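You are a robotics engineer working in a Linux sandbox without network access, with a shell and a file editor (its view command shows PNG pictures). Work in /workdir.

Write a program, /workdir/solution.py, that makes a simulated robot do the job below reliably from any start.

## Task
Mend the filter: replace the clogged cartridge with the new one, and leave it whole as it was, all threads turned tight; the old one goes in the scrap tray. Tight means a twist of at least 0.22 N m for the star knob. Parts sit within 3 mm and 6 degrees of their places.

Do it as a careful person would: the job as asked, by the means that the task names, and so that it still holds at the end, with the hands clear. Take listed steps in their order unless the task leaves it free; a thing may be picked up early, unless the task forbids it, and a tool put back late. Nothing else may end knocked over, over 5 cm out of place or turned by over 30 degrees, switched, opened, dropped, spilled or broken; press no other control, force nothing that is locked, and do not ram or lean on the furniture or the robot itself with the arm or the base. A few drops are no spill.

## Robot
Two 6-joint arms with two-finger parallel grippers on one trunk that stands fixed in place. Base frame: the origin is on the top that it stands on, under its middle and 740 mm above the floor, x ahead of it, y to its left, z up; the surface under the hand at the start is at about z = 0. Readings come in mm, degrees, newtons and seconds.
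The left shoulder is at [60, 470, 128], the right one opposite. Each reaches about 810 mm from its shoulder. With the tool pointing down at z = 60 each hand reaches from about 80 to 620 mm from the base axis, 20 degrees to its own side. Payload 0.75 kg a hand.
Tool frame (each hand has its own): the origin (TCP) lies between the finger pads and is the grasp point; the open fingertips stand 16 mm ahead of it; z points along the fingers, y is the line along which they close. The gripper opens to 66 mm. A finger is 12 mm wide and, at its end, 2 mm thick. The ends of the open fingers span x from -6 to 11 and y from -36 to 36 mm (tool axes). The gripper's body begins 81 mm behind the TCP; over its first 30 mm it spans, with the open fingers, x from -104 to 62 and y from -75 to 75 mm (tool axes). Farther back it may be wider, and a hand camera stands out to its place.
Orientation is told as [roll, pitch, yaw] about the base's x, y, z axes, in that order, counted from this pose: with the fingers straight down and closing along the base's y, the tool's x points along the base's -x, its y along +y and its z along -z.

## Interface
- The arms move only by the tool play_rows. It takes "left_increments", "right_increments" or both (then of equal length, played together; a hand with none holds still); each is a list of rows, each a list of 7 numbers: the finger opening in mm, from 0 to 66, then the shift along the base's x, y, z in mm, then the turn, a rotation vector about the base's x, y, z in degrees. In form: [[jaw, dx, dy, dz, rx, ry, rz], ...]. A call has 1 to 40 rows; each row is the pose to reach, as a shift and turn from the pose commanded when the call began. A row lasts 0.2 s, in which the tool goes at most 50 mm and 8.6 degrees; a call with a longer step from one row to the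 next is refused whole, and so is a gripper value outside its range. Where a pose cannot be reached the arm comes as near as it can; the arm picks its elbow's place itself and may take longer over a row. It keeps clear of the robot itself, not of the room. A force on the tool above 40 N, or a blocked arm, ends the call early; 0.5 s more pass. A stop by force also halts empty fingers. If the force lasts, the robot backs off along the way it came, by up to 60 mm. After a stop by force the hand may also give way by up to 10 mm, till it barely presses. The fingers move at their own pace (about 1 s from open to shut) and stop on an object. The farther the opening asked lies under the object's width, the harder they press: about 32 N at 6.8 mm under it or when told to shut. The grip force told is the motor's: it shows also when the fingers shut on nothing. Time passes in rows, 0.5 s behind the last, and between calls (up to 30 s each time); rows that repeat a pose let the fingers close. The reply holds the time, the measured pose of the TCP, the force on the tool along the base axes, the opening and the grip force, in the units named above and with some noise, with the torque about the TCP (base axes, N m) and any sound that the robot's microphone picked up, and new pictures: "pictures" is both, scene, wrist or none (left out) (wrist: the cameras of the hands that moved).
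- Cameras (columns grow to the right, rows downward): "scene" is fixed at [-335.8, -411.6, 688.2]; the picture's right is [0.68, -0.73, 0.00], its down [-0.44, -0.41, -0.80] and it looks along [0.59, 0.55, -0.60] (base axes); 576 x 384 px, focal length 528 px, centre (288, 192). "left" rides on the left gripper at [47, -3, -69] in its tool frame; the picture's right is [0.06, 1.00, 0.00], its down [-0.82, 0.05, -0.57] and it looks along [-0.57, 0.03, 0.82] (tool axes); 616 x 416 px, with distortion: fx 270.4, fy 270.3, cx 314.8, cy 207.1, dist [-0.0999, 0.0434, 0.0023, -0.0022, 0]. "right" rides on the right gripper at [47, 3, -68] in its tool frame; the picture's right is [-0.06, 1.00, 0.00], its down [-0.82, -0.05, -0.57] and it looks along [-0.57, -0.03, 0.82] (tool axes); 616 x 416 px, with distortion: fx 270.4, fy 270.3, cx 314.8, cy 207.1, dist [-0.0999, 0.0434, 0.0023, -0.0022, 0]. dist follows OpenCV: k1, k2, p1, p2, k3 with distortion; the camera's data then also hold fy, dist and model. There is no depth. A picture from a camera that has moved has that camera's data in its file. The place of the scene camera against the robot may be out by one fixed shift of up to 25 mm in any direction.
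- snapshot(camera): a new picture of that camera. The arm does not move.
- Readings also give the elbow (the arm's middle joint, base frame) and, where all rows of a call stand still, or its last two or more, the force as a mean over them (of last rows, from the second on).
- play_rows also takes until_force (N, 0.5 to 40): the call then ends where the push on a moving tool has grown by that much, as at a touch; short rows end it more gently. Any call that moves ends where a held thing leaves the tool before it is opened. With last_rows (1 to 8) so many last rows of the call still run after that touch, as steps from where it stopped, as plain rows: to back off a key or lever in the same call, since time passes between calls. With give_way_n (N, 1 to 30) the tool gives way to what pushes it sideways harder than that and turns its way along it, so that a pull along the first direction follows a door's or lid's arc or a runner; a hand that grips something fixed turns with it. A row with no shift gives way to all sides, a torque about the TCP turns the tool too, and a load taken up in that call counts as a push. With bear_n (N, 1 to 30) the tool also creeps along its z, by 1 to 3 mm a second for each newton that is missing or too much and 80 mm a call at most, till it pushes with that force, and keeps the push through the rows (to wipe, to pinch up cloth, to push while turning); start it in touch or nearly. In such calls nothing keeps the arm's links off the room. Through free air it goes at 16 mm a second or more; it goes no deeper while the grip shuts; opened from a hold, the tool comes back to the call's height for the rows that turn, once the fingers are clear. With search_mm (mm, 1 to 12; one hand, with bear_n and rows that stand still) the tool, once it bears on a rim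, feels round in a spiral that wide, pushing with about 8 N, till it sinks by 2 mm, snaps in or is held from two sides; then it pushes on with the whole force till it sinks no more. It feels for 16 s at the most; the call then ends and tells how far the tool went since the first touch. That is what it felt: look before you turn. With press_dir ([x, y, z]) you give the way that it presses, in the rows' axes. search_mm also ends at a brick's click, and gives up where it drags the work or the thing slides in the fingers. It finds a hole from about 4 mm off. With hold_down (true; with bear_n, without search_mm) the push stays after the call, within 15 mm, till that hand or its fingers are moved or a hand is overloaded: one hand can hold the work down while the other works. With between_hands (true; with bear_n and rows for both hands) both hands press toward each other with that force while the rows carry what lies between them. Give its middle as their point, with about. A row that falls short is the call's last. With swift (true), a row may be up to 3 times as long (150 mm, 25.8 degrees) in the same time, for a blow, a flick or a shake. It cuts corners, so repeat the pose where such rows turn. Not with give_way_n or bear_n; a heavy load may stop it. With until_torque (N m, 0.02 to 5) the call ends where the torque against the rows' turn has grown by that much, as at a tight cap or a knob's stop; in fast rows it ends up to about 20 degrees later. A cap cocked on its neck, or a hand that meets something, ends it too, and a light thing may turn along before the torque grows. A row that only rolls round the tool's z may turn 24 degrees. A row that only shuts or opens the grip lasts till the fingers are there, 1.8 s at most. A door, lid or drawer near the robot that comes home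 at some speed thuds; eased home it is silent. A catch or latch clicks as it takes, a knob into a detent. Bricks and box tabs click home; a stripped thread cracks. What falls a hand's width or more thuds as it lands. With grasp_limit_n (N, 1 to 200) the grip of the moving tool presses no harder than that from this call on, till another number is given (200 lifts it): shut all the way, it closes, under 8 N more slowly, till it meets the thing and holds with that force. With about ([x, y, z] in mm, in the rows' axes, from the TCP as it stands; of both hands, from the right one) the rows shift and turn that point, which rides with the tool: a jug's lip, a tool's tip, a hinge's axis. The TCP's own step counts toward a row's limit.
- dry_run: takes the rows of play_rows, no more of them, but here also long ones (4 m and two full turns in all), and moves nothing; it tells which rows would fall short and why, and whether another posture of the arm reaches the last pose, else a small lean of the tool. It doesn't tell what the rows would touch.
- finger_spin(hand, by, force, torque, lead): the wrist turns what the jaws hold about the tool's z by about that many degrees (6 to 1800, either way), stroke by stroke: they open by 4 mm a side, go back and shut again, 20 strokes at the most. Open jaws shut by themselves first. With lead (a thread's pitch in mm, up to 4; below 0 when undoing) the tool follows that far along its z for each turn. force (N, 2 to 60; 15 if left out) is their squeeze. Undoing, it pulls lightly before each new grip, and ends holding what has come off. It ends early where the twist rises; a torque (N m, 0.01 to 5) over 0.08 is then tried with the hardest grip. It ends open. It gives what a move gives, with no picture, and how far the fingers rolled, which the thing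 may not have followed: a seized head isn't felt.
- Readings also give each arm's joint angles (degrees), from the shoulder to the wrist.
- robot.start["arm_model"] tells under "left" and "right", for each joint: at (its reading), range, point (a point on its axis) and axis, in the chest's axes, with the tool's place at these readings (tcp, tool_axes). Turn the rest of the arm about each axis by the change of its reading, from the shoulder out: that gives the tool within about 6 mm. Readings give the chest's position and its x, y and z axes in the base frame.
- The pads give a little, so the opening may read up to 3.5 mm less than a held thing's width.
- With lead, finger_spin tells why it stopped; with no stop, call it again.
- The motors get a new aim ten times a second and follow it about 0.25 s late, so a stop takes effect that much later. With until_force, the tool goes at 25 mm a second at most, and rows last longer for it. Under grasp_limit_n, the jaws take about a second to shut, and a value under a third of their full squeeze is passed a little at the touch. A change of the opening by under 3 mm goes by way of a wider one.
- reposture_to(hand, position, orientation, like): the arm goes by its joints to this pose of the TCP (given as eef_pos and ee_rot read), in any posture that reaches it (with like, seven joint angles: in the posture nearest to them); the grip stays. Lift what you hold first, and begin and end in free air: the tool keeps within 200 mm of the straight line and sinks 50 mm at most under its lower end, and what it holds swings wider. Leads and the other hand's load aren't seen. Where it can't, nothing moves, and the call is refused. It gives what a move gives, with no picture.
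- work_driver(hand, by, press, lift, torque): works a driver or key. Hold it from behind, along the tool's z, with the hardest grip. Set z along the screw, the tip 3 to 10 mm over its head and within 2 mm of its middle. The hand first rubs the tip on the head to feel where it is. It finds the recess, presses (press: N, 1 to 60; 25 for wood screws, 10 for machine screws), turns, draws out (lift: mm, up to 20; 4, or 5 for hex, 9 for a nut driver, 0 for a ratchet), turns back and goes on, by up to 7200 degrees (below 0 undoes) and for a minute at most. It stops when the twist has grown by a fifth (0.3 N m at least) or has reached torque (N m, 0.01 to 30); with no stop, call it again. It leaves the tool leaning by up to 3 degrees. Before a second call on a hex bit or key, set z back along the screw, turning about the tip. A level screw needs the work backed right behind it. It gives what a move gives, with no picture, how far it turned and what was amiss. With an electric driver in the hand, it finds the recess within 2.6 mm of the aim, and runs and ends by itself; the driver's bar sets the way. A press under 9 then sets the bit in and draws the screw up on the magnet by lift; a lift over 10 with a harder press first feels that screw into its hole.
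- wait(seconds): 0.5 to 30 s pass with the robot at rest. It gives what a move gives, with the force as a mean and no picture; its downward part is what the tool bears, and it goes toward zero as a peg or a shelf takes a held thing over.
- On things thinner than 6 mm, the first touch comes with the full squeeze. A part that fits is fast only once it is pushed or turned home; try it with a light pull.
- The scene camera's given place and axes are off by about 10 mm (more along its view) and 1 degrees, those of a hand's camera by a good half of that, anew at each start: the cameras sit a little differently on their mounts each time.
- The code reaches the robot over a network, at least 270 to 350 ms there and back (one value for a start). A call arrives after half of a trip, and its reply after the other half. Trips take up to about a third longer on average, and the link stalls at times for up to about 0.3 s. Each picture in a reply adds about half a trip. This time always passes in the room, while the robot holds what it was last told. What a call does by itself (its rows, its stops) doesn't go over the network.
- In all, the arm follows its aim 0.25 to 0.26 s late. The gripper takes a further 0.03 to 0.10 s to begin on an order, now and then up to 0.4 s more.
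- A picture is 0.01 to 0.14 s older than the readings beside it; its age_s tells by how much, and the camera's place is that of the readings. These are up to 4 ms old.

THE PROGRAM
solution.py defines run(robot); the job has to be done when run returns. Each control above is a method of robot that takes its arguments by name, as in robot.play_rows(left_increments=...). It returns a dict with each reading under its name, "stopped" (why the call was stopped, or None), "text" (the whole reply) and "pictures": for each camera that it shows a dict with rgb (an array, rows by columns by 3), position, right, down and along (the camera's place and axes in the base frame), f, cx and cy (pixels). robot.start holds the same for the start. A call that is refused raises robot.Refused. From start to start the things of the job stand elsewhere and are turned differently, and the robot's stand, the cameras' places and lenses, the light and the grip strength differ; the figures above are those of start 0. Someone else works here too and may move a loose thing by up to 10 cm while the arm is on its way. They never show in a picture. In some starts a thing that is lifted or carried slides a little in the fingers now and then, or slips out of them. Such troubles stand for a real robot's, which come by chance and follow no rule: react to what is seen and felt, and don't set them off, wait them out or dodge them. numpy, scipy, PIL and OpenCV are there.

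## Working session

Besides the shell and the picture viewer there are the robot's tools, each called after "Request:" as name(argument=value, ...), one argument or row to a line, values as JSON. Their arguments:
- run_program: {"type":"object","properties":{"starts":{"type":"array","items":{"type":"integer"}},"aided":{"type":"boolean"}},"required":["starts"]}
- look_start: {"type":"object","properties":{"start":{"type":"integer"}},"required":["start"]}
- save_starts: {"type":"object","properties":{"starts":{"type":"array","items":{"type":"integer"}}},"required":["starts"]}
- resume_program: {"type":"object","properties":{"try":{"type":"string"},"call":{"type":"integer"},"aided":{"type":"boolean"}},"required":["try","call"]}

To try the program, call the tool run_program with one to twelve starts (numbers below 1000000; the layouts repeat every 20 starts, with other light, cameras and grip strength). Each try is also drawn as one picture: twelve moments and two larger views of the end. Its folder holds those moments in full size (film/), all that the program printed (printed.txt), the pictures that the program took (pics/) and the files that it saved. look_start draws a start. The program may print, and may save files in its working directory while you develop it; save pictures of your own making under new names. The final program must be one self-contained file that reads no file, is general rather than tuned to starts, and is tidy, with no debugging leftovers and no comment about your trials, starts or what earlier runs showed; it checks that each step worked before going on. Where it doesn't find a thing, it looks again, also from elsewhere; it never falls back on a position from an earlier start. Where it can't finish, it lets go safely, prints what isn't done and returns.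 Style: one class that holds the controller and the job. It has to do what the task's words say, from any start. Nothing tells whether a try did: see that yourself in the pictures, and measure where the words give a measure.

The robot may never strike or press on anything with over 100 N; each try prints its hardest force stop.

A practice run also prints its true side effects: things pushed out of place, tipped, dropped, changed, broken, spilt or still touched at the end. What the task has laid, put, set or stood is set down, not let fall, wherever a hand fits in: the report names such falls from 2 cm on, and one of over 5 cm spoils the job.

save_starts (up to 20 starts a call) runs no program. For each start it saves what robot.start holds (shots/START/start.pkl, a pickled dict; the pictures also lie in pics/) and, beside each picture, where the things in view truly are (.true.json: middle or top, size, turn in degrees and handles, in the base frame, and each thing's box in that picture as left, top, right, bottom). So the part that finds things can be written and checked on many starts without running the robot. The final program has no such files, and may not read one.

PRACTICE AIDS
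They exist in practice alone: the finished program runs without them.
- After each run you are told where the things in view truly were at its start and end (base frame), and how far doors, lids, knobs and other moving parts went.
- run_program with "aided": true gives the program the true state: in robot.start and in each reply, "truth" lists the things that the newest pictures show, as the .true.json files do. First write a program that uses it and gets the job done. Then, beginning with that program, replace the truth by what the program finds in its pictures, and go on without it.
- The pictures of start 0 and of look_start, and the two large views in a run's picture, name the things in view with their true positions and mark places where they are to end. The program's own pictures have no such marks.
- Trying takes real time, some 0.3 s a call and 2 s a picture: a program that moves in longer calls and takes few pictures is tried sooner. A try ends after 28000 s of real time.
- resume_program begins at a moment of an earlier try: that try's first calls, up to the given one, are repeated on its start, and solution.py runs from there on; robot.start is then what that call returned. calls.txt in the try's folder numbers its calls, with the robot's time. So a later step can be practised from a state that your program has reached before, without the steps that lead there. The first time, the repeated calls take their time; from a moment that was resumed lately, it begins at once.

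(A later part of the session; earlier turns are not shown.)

```bash
cd /workdir/dev; wc -l main.py; sed -n 1,420p main.py
```

```text
1201 main.py
"""Replaces the clogged cartridge of the oil filter with the new one.

Things are found by fitting their outlines to the edges in a picture. Each arm first learns
its own joint errors from views of the filter, and is then steered by its joints, with their
friction allowed for. Poses are 4 x 4 matrices in the base frame, in mm; angles are degrees.
"""
from contextlib import suppress
from itertools import groupby, product
from types import SimpleNamespace

import cv2
import numpy as np
from numpy.linalg import inv, norm
from scipy import ndimage
from scipy.optimize import least_squares
from scipy.spatial import cKDTree
from scipy.spatial.transform import Rotation


def frame(shift=(0, 0, 0), turn=(0, 0, 0)):
    pose = np.eye(4)
    pose[:3, :3] = cv2.Rodrigues(np.radians(np.array(turn, float)))[0]
    pose[:3, 3] = shift
    return pose


def up(height):
    return frame((0, 0, height))


def spin(angle):
    return frame(turn=(0, 0, angle))


def tip(angle):
    return frame(turn=(0, angle, 0))


def at_height(pose, height):
    return up(height - pose[2, 3]) @ pose


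def turn_of(pose):
    return Rotation.from_matrix(pose[:3, :3]).as_rotvec(degrees=True)


def bearing(vector):
    return np.degrees(np.arctan2(vector[1], vector[0]))


def level(pose):
    return frame(pose[:3, 3]) @ spin(bearing(pose[:, 0]))


def apart(pose, other):
    return norm(pose[:2, 3] - other[:2, 3])


def best(finds):
    return max(finds, key=lambda find: find[0])


def moved(pose, points):
    return points @ pose[:3, :3].T + pose[:3, 3]


def ring(radius, count=48, lobe=0):
    angle = np.arange(count) * 2 * np.pi / count
    return (radius + lobe * np.cos(6 * angle))[:, None] * np.c_[np.cos(angle), np.sin(angle)]


def oblong(length, width):
    corners = np.array([[1, -1], [1, 1], [-1, 1], [-1, -1], [1, -1]]) * [length / 2, width / 2]
    return np.vstack([np.linspace(a, b, int(norm(b - a) / 7), endpoint=False)
                      for a, b in zip(corners, corners[1:])])


def grid(count, step):
    line = (np.arange(count) - (count - 1) / 2) * step
    return np.stack(np.meshgrid(line, line, 0, indexing="ij"), -1).reshape(-1, 3)


def like(thing, **changes):
    return SimpleNamespace(**{**vars(thing), **changes})


def fallen(part, tilt, grip, rise, **changes):
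    """A part tilted away from x, with the point grip mm along its axis rise mm over the origin."""
    lie = up(rise) @ tip(-tilt) @ up(-grip) @ spin(30)
    return like(part, **{"lie": lie, "grip": rise + PAD, "symmetry": 360, "doubt": 0.1, **changes})


def leaning(part, lean, sideways=0):
    """The tool's pose on a part, with the hand leaning away from x."""
    return frame((*part.aside, part.grip - PAD), (sideways, 0, 0)) @ tip(-lean) @ up(PAD) @ DOWN


# Edges of a finger in the tool's frame, with y counted from its pad: outer, end and inner.
FINGER = np.array([[[16.38, -20.74, -25.95], [7.89, -1.7, 16.98]],
                   [[5.96, -0.33, 18.08], [-0.23, -0.27, 18.26]],
                   [[-3.13, -0.29, 13.37], [-28.17, -7.25, -55.15]]])

# Points of the open hand that need room, in the tool's frame.
BODY = np.insert(oblong(166, 150) - [21, 0], 2, -95, axis=1)
FINGERTIPS = np.array([[0, -33, 18], [0, 33, 18]])
WRIST = np.array([0, 0, -250])

TRUNK = grid(5, 25)[:, :2]  # the robot's footprint
WORKSPACE = np.array([560, 690])  # how far the gripper may go ahead and to the sides
JOINTS = [0, 1, 3, 4, 5, 6]  # those of the seven readings that move
DOWN = tip(180)  # the tool with its fingers straight down
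ROLLS = (0, 25, -25, 50, -50, 75, -75, 100, -100)  # turns of the hand, the handiest first

FINGERTIP = 18   # ahead of the TCP
PAD = 8          # the point of contact, ahead of the TCP
OPEN = 66        # the gripper's widest opening
CLEAR = 168      # a foot at this height passes over the rod
LOW = 50         # and at this height over the tray and the knob
ROD = 156        # the height of the filter's rod
THREAD = 8       # the length of the knob's thread
STROKE = 240     # the turn of the knob between two grips
TIGHT = 0.5      # N m, which leaves a margin for the joints' friction
SLANT = 42       # the most that the hand can lean close above the table
FOUND = 0.3      # the least agreement of an outline with a picture
CONFIRMED = 0.2  # and the least for a thing that was there a moment ago

# How the inside of an outline looks beside its outside; GLINT is a thin bright line.
LIGHT, DARK, EITHER, RED, GLINT = range(5)

# Things have their origin in the middle of their foot.
#   walls: (section, bottom, top, looks), the upright walls and flat rings that show as outlines;
#       the last of the looks is that of the top edge
#   solids: (radius, bottom, top), the cylinders that hide what is behind them
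#   symmetry: the turn after which it looks the same; radius: how far it spreads on the table
#   width, grip: the width between the fingers and the height of the TCP in a grasp
#   seat, over: the foot's height in the filter, and the part that lies under it there
#   catch, play: the foot's height when the part misses the rod, and by how much it may miss it
THING = SimpleNamespace(lie=np.eye(4), symmetry=0, solids=[], seat=0, over=[],
                        ground=0, doubt=0, aside=(0, 0), leans=(0, 20, -20), turn=0, handles=[])
BOWL = like(
    THING, name="filter", height=ROD, radius=75, symmetry=180, solids=[(41, 13, 60), (37, 60, 80)],
    walls=[(oblong(130, 220), 5, 12.4, [DARK]), (ring(42.6), 84.4, 84.4, [LIGHT]), (ring(39.4), 84.4, 84.4, [DARK])])
NEW = like(
    THING, name="new cartridge", height=90, radius=27, width=54, grip=81, seat=22, catch=156, play=2.5,
    solids=[(25, 1, 85), (26.8, 85.2, 86.8)],
    walls=[(ring(27, 64), 85, 90, [LIGHT, EITHER]), (ring(8, 16), 90, 90, [EITHER]),
           (ring(5.2, 12), 86.9, 86.9, [DARK]), (ring(26.6, 32), 0, 85, [EITHER])])
OLD = like(NEW, name="clogged cartridge", grip=84)
COVER = like(
    THING, name="cover", height=65, radius=44, width=40, grip=64, seat=77, over=[NEW], catch=113.5, play=1.2,
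    solids=[(43.3, 8, 11), (36, 0, 35), (31, 35, 41), (18, 41, 63)],
    walls=[(ring(4.9, 16), 65, 65, [DARK]), (ring(19), 64.7, 64.7, [EITHER]), (ring(32), 42, 42, [EITHER]),
           (ring(36.9), 36, 36, [EITHER]), (ring(44), 12, 12, [LIGHT])])
KNOB = like(
    THING, name="knob", height=30, radius=22, width=38, grip=27, seat=142, over=[COVER], catch=156, play=1.2,
    symmetry=60, solids=[(11, 0, 17), (17, 17, 29)], walls=[(ring(19.7, 72, lobe=1.9), 17.7, 28.6, [RED])])
TRAY = like(THING, name="tray", height=35, radius=115, floor=4, symmetry=180,
            walls=[(oblong(170, 140), 35, 35, [GLINT])])
THINGS = [BOWL, NEW, OLD, COVER, KNOB, TRAY]

# Other shapes of the things: the filter's bare plate, the tray from close above, and the parts after a fall.
#   lie: the pose of the part's foot in the shape's frame; ground: the height of that frame
#   doubt: by how much it has to fit better than the usual shape, which may mimic it
#   leans: how the hand may lean toward the part's top to take it, the best first
#   aside: where it is gripped, if not over its origin; handles: other grips by which to move it
#   turn, stand: how far the hand tips it toward upright, and the height of the point held after that
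ROLLED = dict(height=54, leans=(SLANT, 0, 20, -20), turn=90, stand=70, solids=[(26, 0.5, 89.5)],
              walls=[(ring(27), 0, 90, [EITHER]), (ring(27), 5, 5, [EITHER]), (ring(27), 85, 85, [EITHER])])
TOPPLED = dict(height=40, leans=(SLANT, 0, 20, -20), stand=23, width=42,
               walls=KNOB.walls + [(ring(11.7, 32), 0, 17.7, [RED])])
VARIANTS = [
    like(BOWL, walls=BOWL.walls[:1], doubt=1),
    like(TRAY, walls=[(oblong(166, 136), 0, 35, [DARK]), (oblong(160, 130)[::-1], 4, 33, [LIGHT])]),
    fallen(NEW, 90, 70, 27, **ROLLED),
    fallen(OLD, 90, 70, 27, **ROLLED),
    fallen(COVER, 14, 56, 63, height=77, leans=(14, 0, -15), turn=14, stand=56),
    fallen(COVER, 40, 56, 67, height=87, leans=(40, 20, 0), turn=40, stand=56, ground=85),
    fallen(COVER, 180, 5, 60, leans=(30, 10), turn=59, stand=48, width=12, aside=(0, 38), symmetry=0, solids=[],
           walls=[(ring(radius), z, z, [EITHER]) for radius, z in ((32, 0), (37, 0), (44, 7))]),
    fallen(COVER, 121, 57, 21.5, height=85, leans=(SLANT,), turn=100, stand=66,
           handles=[dict(leans=(-SLANT, -25), width=12, aside=(46, side), grip=49 + PAD) for side in (38, -38)],
           walls=[(ring(radius), bottom, top, [EITHER])
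                  for radius, bottom, top in ((37, 0, 0), (44, 7, 12), (36.9, 12, 36), (32, 42, 42), (20, 42, 64.5))]),
    fallen(KNOB, 180, 1, 29, leans=(SLANT, 0, 20, -20), turn=84, stand=20, width=23, symmetry=60, doubt=-0.05,
           walls=KNOB.walls + [(ring(4.6, 24), 0, 0, [DARK])]),
    fallen(KNOB, 65, 23, 20, turn=65, **TOPPLED),
    fallen(KNOB, 90, 23, 19, turn=80, **TOPPLED)]

# How far a fit may shift (x, y, z) and turn (about x, y, z) a thing from where it is expected.
STANDING = np.array([10, 10, 3, 0.5, 0.5, 10])
HELD = np.array([5, 2, 5, 1, 8, 3])
LOOSE = np.array([15, 15, 15, 4, 4, 8])
STEADY = np.array([2, 2, 0.7, 0.15, 0.15, 1])
MOUNTED = np.array([6, 4, 6, 0.4, 0.4, 0.4])

# The likely size of an arm's errors: joints (6), height (1) and the camera's mount (6).
ARM_ERRORS = np.array([1.5, 1, 1.5, 4, 2, 4, 8, 0.7, 0.7, 1.2, 0.3, 0.3, 0.3])

# Views for calibration: (back from the filter, height, lean, roll).
TOUR = [(100, 230, 0, 0), (170, 300, 0, 0), (140, 165, 15, 0), (10, 205, 0, 80), (10, 205, 0, -80), (0, 205, 0, 0)]


class FilterRepair:
    def __init__(self, robot):
        self.robot = robot
        self.now = robot.start
        self.arms = [self.describe_arm("left", 1), self.describe_arm("right", -1)]
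        self.where = {}
        self.clutter = cKDTree(TRUNK)
        self.knocks = []
        self.scene_shift = np.zeros(3)

    # ---------------------------------------------------------------- kinematics

    def describe_arm(self, name, side):
        model = self.now["arm_model"][name]
        chest, tool, mount = frame(self.now["chest position"]), frame(model["tcp"]), frame((47.1, -2.8 * side, -68.8))
        tool[:3, :3] = Rotation.from_matrix(np.transpose(model["tool_axes"])).as_matrix()
        axes, points, at, limits = (np.array(model[key])[JOINTS] for key in ("axis", "point", "at", "range"))
        return SimpleNamespace(
            name=name, side=side, axes=axes / norm(axes, axis=1)[:, None], points=moved(chest, points), at=at,
            limits=limits, tool=chest @ tool, base=at_height(frame(moved(chest, points[0])), 0),
            mount=mount @ spin(-3.43 * side) @ tip(-35.12) @ spin(90),
            errors=np.zeros(13), aim=None, jaw=OPEN, held=None, hold=None)

    @staticmethod
    def chain(arm, joints):
        """The tool's pose at these joint angles, and its Jacobian."""
        pose, axes, points = np.eye(4), [], []
        for axis, point, angle in zip(arm.axes, arm.points, joints - arm.at):
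            axes.append(pose[:3, :3] @ axis)
            points.append(moved(pose, point))
            pose = pose @ frame(point, axis * angle) @ frame(-point)
        pose = pose @ arm.tool
        return pose, np.c_[np.radians(np.cross(axes, pose[:3, 3] - np.array(points))), axes].T

    def solve(self, arm, goal, joints):
        """The joint angles near these that put the tool at the goal."""
        for _ in range(30):
            pose, jacobian = self.chain(arm, joints)
            change = np.linalg.solve(jacobian, np.r_[goal[:3, 3] - pose[:3, 3], turn_of(goal @ inv(pose))])
            joints = joints + change / max(1, norm(change) / 25)
            if norm(change) < 1e-3:
                return joints
        raise RuntimeError(f"the {arm.name} hand cannot reach {goal[:3, 3].round()}")

    def joints(self, arm):
        told = frame(self.now[f"{arm.name}_eef_pos"])
        told[:3, :3] = Rotation.from_euler("xyz", self.now[f"{arm.name}_ee_rot"], degrees=True).as_matrix()
        return self.solve(arm, told @ DOWN, np.array(self.now[f"{arm.name}_joint angles"])[JOINTS])

    def corrected(self, arm, joints, errors):
        """The true poses of tool and camera, given the errors of joints (6), height (1) and mount (6)."""
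        tool = up(errors[6]) @ self.chain(arm, joints + errors[:6])[0]
        return tool, tool @ arm.mount @ frame(errors[7:10], errors[10:])

    def pose(self, arm):
        return self.corrected(arm, self.joints(arm), arm.errors)[0]

    def joints_for(self, arm, goal, near=None):
        """The readings at which the tool is truly at the goal."""
        if near is None:
            near = np.array([-arm.side * bearing(goal[:2, 3] - arm.base[:2, 3]), 0, 80, 0, 90, 0])
        joints = self.solve(arm, up(-arm.errors[6]) @ goal, near + arm.errors[:6]) - arm.errors[:6]
        if np.any((joints < arm.limits[:, 0]) | (joints > arm.limits[:, 1])):
            raise RuntimeError(f"a joint of the {arm.name} arm would be at its end")
        return joints

    def easy(self, arm, goal):
        """Whether the arm gets there with some way to spare, the gripper over the table and clear of the trunk."""
        try:
            joints = self.joints_for(arm, goal)
        except RuntimeError:
            return False
        body = moved(goal, BODY)[:, :2]
        return (np.abs(arm.limits.T - joints).min() > 3 and 25 < joints[2] < 164 and abs(joints[3]) < 100
                and joints[4] > 12 and norm(body, axis=1).min() > 20 and np.all(np.abs(body) < WORKSPACE))

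    def has_way(self, arm, goal, part):
        """Whether the hand can take the part there, and lift it, without meeting the robot or another thing."""
        for thing, place in self.others(part):
            x, y, z = (inv(goal) @ at_height(place, thing.height))[:3, 3]
            by_body = z < -72 and abs(x + 21) < 105 and abs(y) < 97
            by_finger = z < FINGERTIP and abs(x) < 45 and 30 < abs(y) < 75 - 0.45 * z
            if by_body or by_finger:
                return False
        if moved(goal, FINGERTIPS)[:, 2].min() < 1:
            return False
        if any(apart(goal, knock) < 20 and norm(turn_of(inv(goal) @ knock)) < 35 for knock in self.knocks):
            return False
        place = self.where[part.name]
        if not all(self.easy(arm, up(rise) @ goal) for rise in (0, 90, self.headroom(part, place) - place[2, 3])):
            return False
        steps = self.steps(arm, np.linspace(arm.aim, self.joints_for(arm, goal), 20))
        return "fall short" not in self.robot.dry_run(**self.rows(arm, steps))["text"]

    def brushes(self, tool):
        """Whether the gripper's body may meet the clutter, which stands the farther back the taller it is."""
        x, y, z = moved(tool, BODY).T
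        return self.clutter.query(np.c_[np.maximum(x - 0.42 * z, 100), y])[0].min() < 6

    @staticmethod
    def facing(arm, place):
        """An upright frame at this place, with its x pointing away from the arm's base."""
        return frame(place[:3, 3]) @ spin(bearing(place[:2, 3] - arm.base[:2, 3]))

    def upright(self, arm, place, grasp):
        """An upright pose at this place for a thing that the tool holds in this grasp."""
        for angle in ROLLS:
            pose = self.facing(arm, place) @ spin(angle - bearing(grasp[:2, 1]) + 90)
            if self.easy(arm, pose @ grasp):
                return pose
        raise RuntimeError(f"the {arm.name} hand cannot reach {place[:3, 3].round()}")

    # ---------------------------------------------------------------- motion

    def settle(self, arm):
        """Aims the motors at where the arm is, so that their aim is known."""
        arm.aim = self.joints(arm)
        with suppress(self.robot.Refused):
            self.now = self.robot.reposture_to(
                hand=arm.name, position=self.now[f"{arm.name}_eef_pos"], orientation=self.now[f"{arm.name}_ee_rot"],
                like=self.now[f"{arm.name}_joint angles"])

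    def steps(self, arm, aims):
        """The shifts and turns of the tool from the motors' present aim to these."""
        start, steps = self.chain(arm, arm.aim)[0], [np.zeros(6)]
        for aim in aims:
            pose = self.chain(arm, aim)[0]
            turn = turn_of(pose @ inv(start))
            if norm(turn - steps[-1][3:]) > 180:
                turn *= 1 - 360 / norm(turn)
            steps.append(np.r_[(pose - start)[:3, 3], turn])
        return steps[1:]

    @staticmethod
    def rows(arm, steps):
        return {f"{arm.name}_increments": [[float(value) for value in (arm.jaw, *step)] for step in steps]}

    def send(self, arm, steps, aim, **options):
        """Plays rows; only a stop that the options ask for passes without an error."""
        reply = self.now = self.robot.play_rows(**self.rows(arm, steps), **options)
        arm.aim = aim
        stop = reply["stopped"] or ""
        if stop or "out of reach" in reply["text"]:
            self.settle(arm)
            knocked = "force on the tool" in stop
            if knocked:
                self.knocks.append(self.pose(arm))
            if knocked or not (stop and options):
                raise RuntimeError(f"the {arm.name} arm was stopped: {stop or 'out of reach'}")
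        if arm.held:
            self.check_width(arm, arm.held)

    def play(self, arm, aims):
        self.send(arm, self.steps(arm, aims), aims[-1])

    @staticmethod
    def slack(joints):
        """The least and the most by which sag and friction leave each joint off its aim."""
        upper, fore, hand = np.sin(np.radians(np.cumsum(joints[[1, 2, 4]]))) * [306, 300, 60]
        return (np.array([-0.12, 0.1, 0, -0.22, -0.28, -0.15]),
                np.array([0.12, 0.0042 * (upper + fore + hand), 0.4 + 0.0025 * (fore + hand), 0.22, 0.28, 0.15]))

    def go(self, arm, goal, pace=30, trim=False):
        """Moves in a straight line, at most pace mm a row, leading each joint by its friction."""
        def on_the_way(share):
            pose = self.corrected(arm, first + share * (last - first), arm.errors)[0]
            pose[:3, 3] = (start + share * (goal - start))[:3, 3]
            return pose

        start, first, last = self.pose(arm), self.joints(arm), self.joints_for(arm, goal)
        turn = 2 * norm(turn_of(inv(start) @ on_the_way(0.5)))
        count = int(np.ceil(1.6 * max(norm((goal - start)[:3, 3]) / pace, turn / 6))) + 1
        joints, lag, aims = first, first - arm.aim, []
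        for share in (1 - np.cos(np.linspace(0, np.pi, count + 1)[1:])) / 2:
            ahead = self.joints_for(arm, on_the_way(share), joints)
            least, most = self.slack(ahead)
            if trim:
                least, most = np.minimum(least, first - arm.aim), np.maximum(most, first - arm.aim)
            lag, joints = np.clip(lag - 3 * (ahead - joints), least, most), ahead
            aims.append(joints - lag)
        aims.append(aims[-1])
        for row in range(0, len(aims), 40):
            self.play(arm, aims[row:row + 40])

    def nudge(self, arm, goal):
        """Makes a small level shift with the wrist's joints, which stick the least."""
        joints, change = self.joints(arm), np.zeros(6)
        change[3:5] = np.linalg.solve(self.chain(arm, joints)[1][:2, 3:5], (goal - self.pose(arm))[:2, 3])
        lag, (least, most) = joints - arm.aim, self.slack(joints)
        lag = np.clip(lag - 1.5 * change, np.minimum(0.6 * least, lag), np.maximum(0.6 * most, lag))
        self.play(arm, [joints + change - lag] * 2)

    def support(self, arm):
        """The upward force on the tool."""
        return self.now[f"{arm.name}_contact_force"][2]

    def align(self, arm, goal, within=1.0):
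        """Trims the tool onto the goal, but does not press on whatever it comes to stand on."""
        for _ in range(6):
            pose = self.pose(arm)
            if self.support(arm) > 12:
                goal = at_height(goal, max(goal[2, 3], pose[2, 3] + 2.5))
            if abs(pose[2, 3] - goal[2, 3]) > 2.2 or apart(pose, goal) > 3 or norm(turn_of(inv(pose) @ goal)) > 2.5:
                self.go(arm, goal, pace=8, trim=True)
            elif apart(pose, goal) > within:
                self.nudge(arm, goal)
            else:
                return

    def overhead(self, arm, pose, height):
        """The tool's pose taken up to this height, straightened if the arm needs that."""
        raised = at_height(pose, height)
        return raised if pose[2, 2] < -0.98 or self.easy(arm, raised) else self.lookout(arm, pose, 0, height)

    def travel(self, arm, goal):
        """Takes the empty hand up, across above the filter's height, and down."""
        start = self.pose(arm)
        if norm((goal - start)[:3, 3]) < 4 and norm(turn_of(inv(start) @ goal)) < 2:
```

```bash
cd /workdir/dev; sed -n 420,820p main.py
```

```text
        if norm((goal - start)[:3, 3]) < 4 and norm(turn_of(inv(start) @ goal)) < 2:
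            return
        height = max(goal[2, 3], CLEAR + FINGERTIP + 15)
        if apart(start, goal) > 40:
            if start[2, 3] < height - 5:
                self.go(arm, self.overhead(arm, start, min(height, 250)), pace=20)
            if goal[2, 3] < height - 5:
                self.go(arm, self.overhead(arm, goal, height))
        self.go(arm, goal)

    def roll(self, arm, angle, **options):
        """Turns the last joint alone, anticlockwise as seen from above."""
        axis = self.chain(arm, arm.aim)[1][3:, 5]
        angle *= np.sign(axis[2])
        steps = [(0, 0, 0, *axis * each) for each in np.linspace(0, angle, int(abs(angle) / 22) + 2)[1:]]
        self.send(arm, steps, arm.aim + np.eye(6)[5] * angle, **options)

    def ease(self, arm):
        """Stops pushing on whatever the tool touches."""
        joints = self.joints(arm)
        aim = joints - np.mean(self.slack(joints), axis=0)
        self.play(arm, [(arm.aim + aim) / 2, aim])

    def set_jaws(self, arm, opening):
        arm.jaw = opening
        self.play(arm, [arm.aim])

    def rest(self, arm, inward=0):
        self.travel(arm, arm.base @ spin(-arm.side * inward) @ frame((220, 0, 290)) @ DOWN)

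    # ---------------------------------------------------------------- pictures

    def view_of(self, picture, camera, blanks=()):
        """A picture made ready for fitting, without what lies behind the blanks, which are polygons in space."""
        rgb = cv2.GaussianBlur(picture["rgb"].astype(np.float32), (0, 0), 0.7)
        grey, red = rgb.mean(2), (rgb[..., 0] - rgb[..., 1:].max(2)) / 2
        glint = cv2.morphologyEx(grey, cv2.MORPH_TOPHAT, np.ones((5, 5), np.uint8))
        view = SimpleNamespace(
            rgb=rgb, camera=camera, focal=np.array([picture["f"], picture.get("fy", picture["f"])]),
            centre=np.array([picture["cx"], picture["cy"]]), dist=picture.get("dist", np.zeros(5)),
            layers=np.dstack([grey, -grey, grey, red, glint]), clear=np.pad(np.ones_like(grey, np.uint8)[6:, 6:], 3))
        for blank in blanks:
            polygon = [self.project(view, blank).astype(np.int32)]
            cv2.fillPoly(view.clear, polygon, 0)
            cv2.polylines(view.clear, polygon, True, 0, 9)
        view.slopes = self.slopes(view, 0.8)
        view.red_cast = np.median(((rgb[..., 0] + 1) / (rgb[..., 2] + 1))[view.clear > 0])
        return view

    def scene_view(self):
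        picture = self.robot.snapshot(camera="scene")["pictures"]["scene"]
        camera = frame(picture["position"] + self.scene_shift)
        camera[:3, :3] = np.transpose([picture[key] for key in ("right", "down", "along")])
        return self.view_of(picture, camera)

    def hand_view(self, arm, past_load=False):
        """A picture from the hand, with the fingers blanked out, and what they hold if asked."""
        tool, camera = self.corrected(arm, self.joints(arm), arm.errors)
        finger = np.vstack([FINGER.reshape(-1, 3), [[-29, -90, -53], [14, -60, -20]]])
        finger[:, 1] -= self.now[f"{arm.name}_gripper_width"] / 2
        blanks = [moved(tool, finger * [1, side, 1]) for side in (1, -1)]
        if past_load:
            blanks += [moved(tool @ arm.hold, np.insert(section, 2, z, axis=1))
                       for section, bottom, top, _ in arm.held.walls for z in np.linspace(bottom, top, 8)]
        return self.view_of(self.robot.snapshot(camera=arm.name)["pictures"][arm.name], camera, blanks)

    @staticmethod
    def project(view, points):
        x, y, depth = np.moveaxis(moved(inv(view.camera), points), -1, 0)
        x, y = np.clip([x, y] / np.maximum(depth, 1), -2, 2)
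        k1, k2, p1, p2, k3 = view.dist
        r2 = x * x + y * y
        gain = 1 + r2 * (k1 + r2 * (k2 + r2 * k3)) + 2 * (p1 * y + p2 * x)
        return np.stack([x * gain + p2 * r2, y * gain + p1 * r2], -1) * view.focal + view.centre

    @staticmethod
    def sample(image, pixels, *layer):
        column, row = np.moveaxis(np.rint(pixels).astype(int), -1, 0)
        return image[(np.clip(row, 0, image.shape[0] - 1), np.clip(column, 0, image.shape[1] - 1), *layer)]

    @staticmethod
    def outline(thing, eye):
        """The edges that show from the eye, as rows of point (3), direction (3) and look."""
        if hasattr(thing, "edges"):
            return thing.edges
        edges = []
        for section, bottom, top, looks in thing.walls:
            along = np.roll(section, -1, 0) - section
            middle = section + along / 2
            near = ((eye[:2] - middle) * along[:, ::-1]) @ [1, -1] > 0
            found = [(*point, z, *way, 0, look)
                     for z, look, end_shows in ((bottom, looks[0], eye[2] < bottom), (top, looks[-1], eye[2] > top))
                     for point, way in zip(middle[near != end_shows], along[near != end_shows])]
            found += [(*point, z, 0, 0, 1, looks[0]) for point in section[near != np.roll(near, 1)]
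                      for z in np.arange(bottom + 8, top - 8, 5)]
            points, ways, looks = np.hsplit(np.reshape(found, (-1, 7)), [3, 6])
            outward = (np.cross(ways, points - eye) * (points - [0, 0, (bottom + top) / 2])).sum(1)
            edges.append(np.c_[points, ways * np.sign(outward)[:, None], looks])
        edges = np.vstack(edges)
        for radius, bottom, top in thing.solids:
            flat, ray = edges[:, :2], eye - edges[:, :3]
            enter, leave = np.sort((np.array([[bottom], [top]]) - edges[:, 2]) / ray[:, 2], axis=0)
            nearest = np.clip(-(flat * ray[:, :2]).sum(1) / (ray[:, :2] ** 2).sum(1), np.maximum(enter, 0), leave)
            edges = edges[(leave <= 0) | (norm(flat + nearest[:, None] * ray[:, :2], axis=1) > radius)]
        return edges

    def expect(self, view, thing, pose):
        """The thing's edge points, their looks, their pixels and their outward normals in the picture."""
        pose = pose @ thing.lie
        edges = self.outline(thing, (inv(pose) @ view.camera)[:3, 3])
        pixels = self.project(view, moved(pose, edges[:, :3]))
        ways = self.project(view, moved(pose, edges[:, :3] + edges[:, 3:6] / 1000)) - pixels
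        normals = ways[:, ::-1] * [1, -1] / (norm(ways, axis=1)[:, None] + 1e-12)
        return moved(thing.lie, edges[:, :3]), edges[:, 6].astype(int), pixels, normals

    @staticmethod
    def slopes(view, blur):
        """The ways in which the layers fall off, as complex numbers that near 1 in size on a plain edge."""
        down, right = np.gradient(view.layers, axis=(0, 1))
        sharp = -(right + 1j * down)
        fall = ndimage.gaussian_filter(sharp, (blur, blur, 0))
        fall[..., GLINT] = np.sqrt(ndimage.gaussian_filter(sharp[..., GLINT] ** 2, blur + 0.5))
        return fall / (np.abs(fall) + 1.5 / blur) * view.clear[..., None]

    def agreement(self, slopes, looks, pixels, normals):
        """How well the picture bears out these edges, from about 0 to 1."""
        fall = self.sample(slopes, pixels, looks) * (normals @ [1, -1j])
        support = np.where((looks == EITHER) | (looks == GLINT), np.abs(fall.real), fall.real) - np.abs(fall.imag)
        return support.sum(-1) / np.sqrt((fall != 0).sum(-1) * len(looks) + 1)

    def match(self, view, thing, pose, reach):
        """Pairs the thing's edge points with the edges in the picture within reach pixels of them."""
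        points, looks, pixels, normals = self.expect(view, thing, pose)
        steps = np.arange(-reach - 1, reach + 1.1, 0.5)
        columns, rows = np.moveaxis(pixels[:, None] + normals[:, None] * steps[:, None], -1, 0)
        looks = looks[:, None]
        probes = np.broadcast_arrays(rows, columns, looks)
        profile = ndimage.map_coordinates(view.layers, probes, order=1, mode="nearest")
        fall = profile[:, :-2] - profile[:, 2:]
        fall = np.where(looks == EITHER, np.abs(fall), fall)
        before, here, after, steps = fall[:, :-2], fall[:, 1:-1], fall[:, 2:], steps[2:-2]
        merit = here * ((here >= before) & (here >= after) & (here > 2)) / (1 + 2 * (steps / reach) ** 2)
        offsets = steps + 0.25 * (before - after) / np.minimum(before - 2 * here + after, -1e-6)
        targets = pixels + normals * np.take_along_axis(offsets, merit.argmax(1)[:, None], 1)
        hit = (merit.max(1) > 0) & (self.sample(view.clear, targets) > 0)
        return points[hit], targets[hit], normals[hit]

    def fit(self, view, thing, guess, leeway=STANDING, reaches=(8, 5, 3, 2), pivot=0):
        """Draws a guess onto the picture's edges; gives the agreement and the pose."""
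        def posed(change):
            return guess @ up(pivot) @ frame(*np.split(change * leeway, 2)) @ up(-pivot)

        def misses(change):
            return ((self.project(view, moved(posed(change), points)) - targets) * normals).sum(1)

        drawn = np.zeros(6)
        for reach in reaches:
            points, targets, normals = self.match(view, thing, posed(drawn), reach)
            for _ in range(4):
                miss = misses(drawn)
                slope = np.array([misses(drawn + step) - miss for step in np.eye(6) / 1000]) * 1000
                weighted = slope / (1 + (4 * miss / reach) ** 2) * (2 / reach) ** 2
                drawn -= np.linalg.solve(weighted @ slope.T + np.eye(6), weighted @ miss + drawn)
        return float(self.agreement(view.slopes, *self.expect(view, thing, posed(drawn))[1:])), posed(drawn)

    def best_fit(self, view, thing, guesses, *options, **named):
        return best(self.fit(view, thing, guess, *options, **named) for guess in guesses)

    def search(self, view, thing, around, reach):
        """The best fit of a thing that stands within reach of a place, at that place's height."""
        step = 4 if thing.symmetry == 180 else 2.5
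        slopes = self.slopes(view, max(0.8, 0.5 * step * view.focal[0] / norm((view.camera - around)[:3, 3])))
        tile, leads = grid(20, step), []
        for middle in grid(int(np.ceil(reach / (10 * step))), 20 * step):
            for angle in range(0, thing.symmetry or 1, 10):
                pose = frame(around[:3, 3] + middle) @ spin(angle)
                edges = self.expect(view, thing, pose)
                points, looks, pixels, normals = (each[::len(each) // 60 + 1] for each in edges)
                if not self.sample(view.clear, pixels).any():
                    break
                scores = self.agreement(slopes, looks, self.project(view, moved(pose, points) + tile[:, None]), normals)
                pose = frame(tile[scores.argmax()]) @ pose
                leads.append((scores.max() * self.credit(view, thing, pose), pose))
        leads = [pose for _, pose in sorted(leads, key=lambda lead: -lead[0])]
        score, pose = self.best_fit(view, thing, [level(around)] + leads[:8], STANDING, (6, 4, 3, 2))
        return score * self.credit(view, thing, pose), pose

    def credit(self, view, thing, pose):
        """How far a fit is to be believed: only the clogged cartridge is brown, and other things may mimic a part."""
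        if thing.name in (NEW.name, OLD.name):
            inside = self.project(view, moved(pose @ thing.lie, np.insert(ring(18, 16), 2, thing.height, axis=1)))
            red, _, blue = np.median(self.sample(view.rgb, inside), axis=0)
            if (red > (1.7 if thing.turn else 1.17) * view.red_cast * blue) != (thing.name == OLD.name):
                return 0
        if thing.name in (BOWL.name, TRAY.name, OLD.name) or pose[2, 3] > 15:
            return 1
        middle, margin = pose @ thing.lie @ up(25), 70 if thing.turn > 45 else 0
        crowded = thing.name != KNOB.name and any(
            apart(middle, place) < other.radius + margin for other, place in self.others(thing))
        return 0.65 if crowded or pose[2, 3] < -6 or self.clutter.query(middle[:2, 3])[0] < margin / 2 else 1

    @staticmethod
    def stacked(shown, hiding=()):
        """The filter and parts on it as one thing; of the hiding parts, only what they hide counts."""
        return like(
            BOWL,
            walls=[(section, bottom + part.seat, top + part.seat, looks)
                   for part in (BOWL, *shown) for section, bottom, top, looks in part.walls],
            solids=[(radius, bottom + part.seat, top + part.seat)
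                    for part in (BOWL, *shown, *hiding) for radius, bottom, top in part.solids])

    # ---------------------------------------------------------------- calibration

    def calibrate_mount(self, arm):
        """Learns where the camera sits on the hand from its view of the open fingers."""
        edges = np.array([(*(a + (b - a) * share), *(b - a), DARK) for a, b in FINGER
                          for share in np.linspace(0.08, 0.92, 4 + int(norm(b - a) / 4))])
        edges[:, 1] -= self.now[f"{arm.name}_gripper_width"] / 2
        fingers = like(THING, edges=np.vstack([edges, edges * [1, -1, 1, -1, 1, -1, 1]]))
        guesses = [frame(arm.mount[:3, :3] @ (shift + [0, 0, depth]))
                   for shift in grid(3, 6) for depth in range(-24, 25, 8)]
        for _ in range(3):
            view = self.view_of(self.robot.snapshot(camera=arm.name)["pictures"][arm.name], arm.mount)
            pose = self.best_fit(view, fingers, guesses, MOUNTED, (20, 12, 6, 3, 2), arm.mount[2, 3])[1]
            score, pose = self.fit(view, fingers, pose, MOUNTED, pivot=arm.mount[2, 3])
            if score > 0.55:
                arm.mount = inv(pose) @ arm.mount
                return
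            self.roll(arm, 40)
        raise RuntimeError(f"the {arm.name} camera does not show the fingers")

    def sight_filter(self, view):
        """Fits the closed filter in a view whose camera may be out by some degrees."""
        place = self.where[BOWL.name]
        knob = self.search(view, KNOB, place @ up(KNOB.seat), 100)[1]
        middle = KNOB.seat + 23
        guesses = [frame(knob[:3, 3] + [0, 0, 23], tilt) @ spin(bearing(place[:, 0])) @ up(-middle)
                   for tilt in grid(3, 4)]
        return self.best_fit(view, self.stacked([COVER, KNOB]), guesses, LOOSE, (14, 10, 6, 3, 2), middle)

    def learn_errors(self, arm, sightings):
        """Fits the arm's errors and the filter's place to the sightings; gives each one's misfit."""
        def place(values):
            return frame((*values[13:15], 0)) @ spin(values[15])

        def misfits(values):
            gaps = [inv(place(values) @ up(140)) @ self.corrected(arm, joints, values[:13])[1] @ seen @ up(140)
                    for joints, seen in sightings]
            return np.array([np.r_[gap[:3, 3] / 0.3, turn_of(gap) / 0.15] for gap in gaps])

        known = self.where[BOWL.name]
        values = np.r_[arm.errors, known[:2, 3], bearing(known[:, 0])]
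        values = least_squares(lambda values: np.r_[misfits(values).ravel(), values[:13] / ARM_ERRORS], values).x
        arm.errors, self.where[BOWL.name] = values[:13], place(values)
        return norm(misfits(values), axis=1)

    def calibrate(self, arm, tour):
        """Learns the arm's errors from views of the closed filter."""
        for attempt in range(3):
            sightings = []
            for back, height, lean, roll in tour:
                self.travel(arm, self.lookout(arm, self.where[BOWL.name], back, height, lean, roll + 15 * attempt))
                view = self.hand_view(arm)
                score, pose = self.sight_filter(view)
                if score > FOUND:
                    sightings.append((self.joints(arm), inv(view.camera) @ pose))
                    if self.learn_errors(arm, sightings).max() > 6:
                        sightings = sightings[-1:]
                        self.learn_errors(arm, sightings)
                elif not sightings:
                    with suppress(LookupError):
                        self.find(arm, self.stacked([COVER, KNOB]))
                    break
            if len(sightings) >= max(3, len(tour) - 1):
                return
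        raise RuntimeError(f"the {arm.name} camera does not make out the filter")

    # ---------------------------------------------------------------- finding things

    def others(self, *things):
        """The things besides these whose places are known, with those places."""
        names = self.where.keys() - {thing.name for thing in things}
        return [(thing, self.where[thing.name]) for thing in THINGS if thing.name in names]

    def lookout(self, arm, place, back, height, lean=0, roll=0):
        """A pose of the tool so far before a place and so high above the table."""
        distance = apart(place, arm.base)
        ahead = np.clip(distance - back, 170, 505 - max(0, height - 205) / 2) - distance
        pose = self.facing(arm, at_height(place, 0)) @ frame((ahead, 0, height))
        pose[:2, 3] = np.clip(pose[:2, 3], (80, 125 - WORKSPACE[1]), WORKSPACE - 125)
        return pose @ tip(-lean) @ spin(roll) @ DOWN

    def make_out(self, view, shapes, around, reach):
        """The best fit among a thing's shapes on the table: its score, its pose and the shape."""
        finds = []
        for shape in shapes:
            if shape.symmetry < 360 or best(finds)[0] < 0.62:
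                finds.append((*self.search(view, shape, at_height(around, shape.ground), reach), shape))
        return max(finds, key=lambda find: (find[0] > FOUND, find[0] - find[2].doubt))

    def leads(self, arm, shapes):
        """Places at which to look for a thing, the likeliest first."""
        side = frame((190, 260 * arm.side, 0))
        known = self.where.get(shapes[0].name)
        if known is not None:
            yield known
        score, pose, _ = self.make_out(self.scene_view(), shapes[:1], side, 230 if shapes[0] is TRAY else 400)
        if score > FOUND:
            yield pose
        places = [arm.base @ spin(-arm.side * angle) @ frame((radius, 0, 0))
                  for radius, angles in ((230, (-40, 10, 60)), (380, (-15, 30, 70)), (520, (25, 50, 70)))
                  for angle in angles]
        yield from sorted(places, key=lambda place: apart(place, side if known is None else known))

    def find(self, arm, thing, *more):
        """Looks for a thing on the table till it shows where it was just seen; gives its shape and the view."""
        shapes = [thing, *more, *(shape for shape in VARIANTS if shape.name == thing.name)]
        near = (60, 300) if thing is TRAY else (20, 205) if thing.name == BOWL.name else (45, 205)
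        for count, place in enumerate(self.leads(arm, shapes)):
            afar = count > 0
            for _ in range(4):
                self.travel(arm, self.lookout(arm, place, *((60, 300) if afar else near)))
                view = self.hand_view(arm)
                score, pose, shape = self.make_out(view, shapes, place, 200 if afar else 120)
                if score < FOUND:
                    break
                if apart(pose, place) < 12 and not afar:
                    self.where[thing.name] = pose
                    return shape, view
                afar, place = afar and apart(pose, place) > 20, pose
        raise LookupError(f"the {thing.name} is not to be found")

    def locate_rod(self, view, parts):
        """Refines the filter's place by its plate and rim, which are one piece with the rod."""
        score, pose = self.fit(view, self.stacked([], parts), level(self.where[BOWL.name]), STEADY, (4, 3, 2), ROD)
        self.where[BOWL.name] = level(pose @ up(ROD)) @ up(-ROD)
        return score

    def in_filter(self, arm, part):
        """Looks whether the part sits on the filter's rod."""
        with_part = self.stacked(part.over, [part]) if part is KNOB else self.stacked([*part.over, part])
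        _, view = self.find(arm, with_part, self.stacked(part.over))
        seat = self.where[BOWL.name] @ up(part.seat + THREAD / 2 * (part is KNOB))
        score, pose = self.search(view, part, seat, 10)
        there = score > FOUND and apart(pose, seat) < 4 and abs((pose - seat)[2, 3]) < (7 if part is KNOB else 3)
        if there:
            self.where[part.name] = pose
        self.locate_rod(view, part.over + [part] * bool(there))
        return there

    def map_clutter(self, arm):
        """Notes where the table before the arm is neither bare nor taken by a thing of the job."""
        cells = grid(121, 8) + arm.base[:3, 3] + [250, 0, 0]
        busy = np.zeros(len(cells), bool)
        for inward in (40, 0):
            self.rest(arm, inward)
            view = self.hand_view(arm)
            edges = np.abs(self.slopes(view, 2)[..., LIGHT]) > 0.75
            density = ndimage.uniform_filter(edges.astype(float), 19) * view.clear
            busy |= self.sample(density, self.project(view, cells)) > 0.3
        for thing, place in self.others():
            busy &= norm(cells[:, :2] - place[:2, 3], axis=1) > thing.radius + 30 + 0.4 * thing.height
        self.clutter = cKDTree(np.vstack([self.clutter.data, cells[busy & (cells[:, 0] > 150), :2]]))

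    def room(self, part, place, *grasps):
        """How much room there is round the part at this place, and round the hand in these grasps."""
        hand = np.vstack([BODY[::3], WRIST])
        points = np.vstack([place[:3, 3], *(moved(place @ grasp, hand) for grasp in grasps)])[:, :2]
        return min([170, self.clutter.query(points)[0].min()]
                   + [3 * (norm(points - other[:2, 3], axis=1).min() - thing.radius - 0.55 * thing.height)
                      for thing, other in self.others(part)])

    def free_spot(self, arm, *grasps):
        """A roomy place for the held part, turned so that the hand has its way in these grasps."""
        def merit(spot):
            outward = 0.1 if arm.held is KNOB else -0.1  # the knob goes farthest, so that nothing passes over it
            return self.room(arm.held, spot, *grasps) + apart(spot, arm.base) / 2 + outward * abs(spot[1, 3])

        if arm.held.name in (KNOB.name, COVER.name) and not self.near_filter(NEW):
            score, pose = self.search(self.scene_view(), NEW, at_height(self.where[NEW.name], 0), 125)
            if score > 0.5:
                self.where[NEW.name] = pose
        radii, angles = (range(255, 290, 10), (90, -90, 60, -60, 125, -125)) if grasps else (range(215, 290, 10), (0,))
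        spots = [arm.base @ spin(-arm.side * inward) @ frame((radius, 0, 0)) @ spin(angle)
                 for inward, radius, angle in product(range(-12, 50, 3), radii, angles)]
        for spot in sorted(spots, key=merit, reverse=True):
            if all(self.easy(arm, up(rise) @ spot @ grasp) for grasp in grasps for rise in (-10, 100)):
                return spot
        raise RuntimeError("there is no room to put it down")

    def near_filter(self, part):
        return apart(self.where[part.name], self.where[BOWL.name]) < 60

    # ---------------------------------------------------------------- handling parts

    def grasp_for(self, arm, part):
        """The tool's pose on the part, leaning as little as lifting it over the rod allows."""
        for lean in (0,) if part is KNOB else range(0, 45, 5):
            grasp = leaning(part, lean)
            if self.easy(arm, self.facing(arm, self.where[BOWL.name]) @ frame((6, 0, CLEAR)) @ grasp):
                return grasp
```

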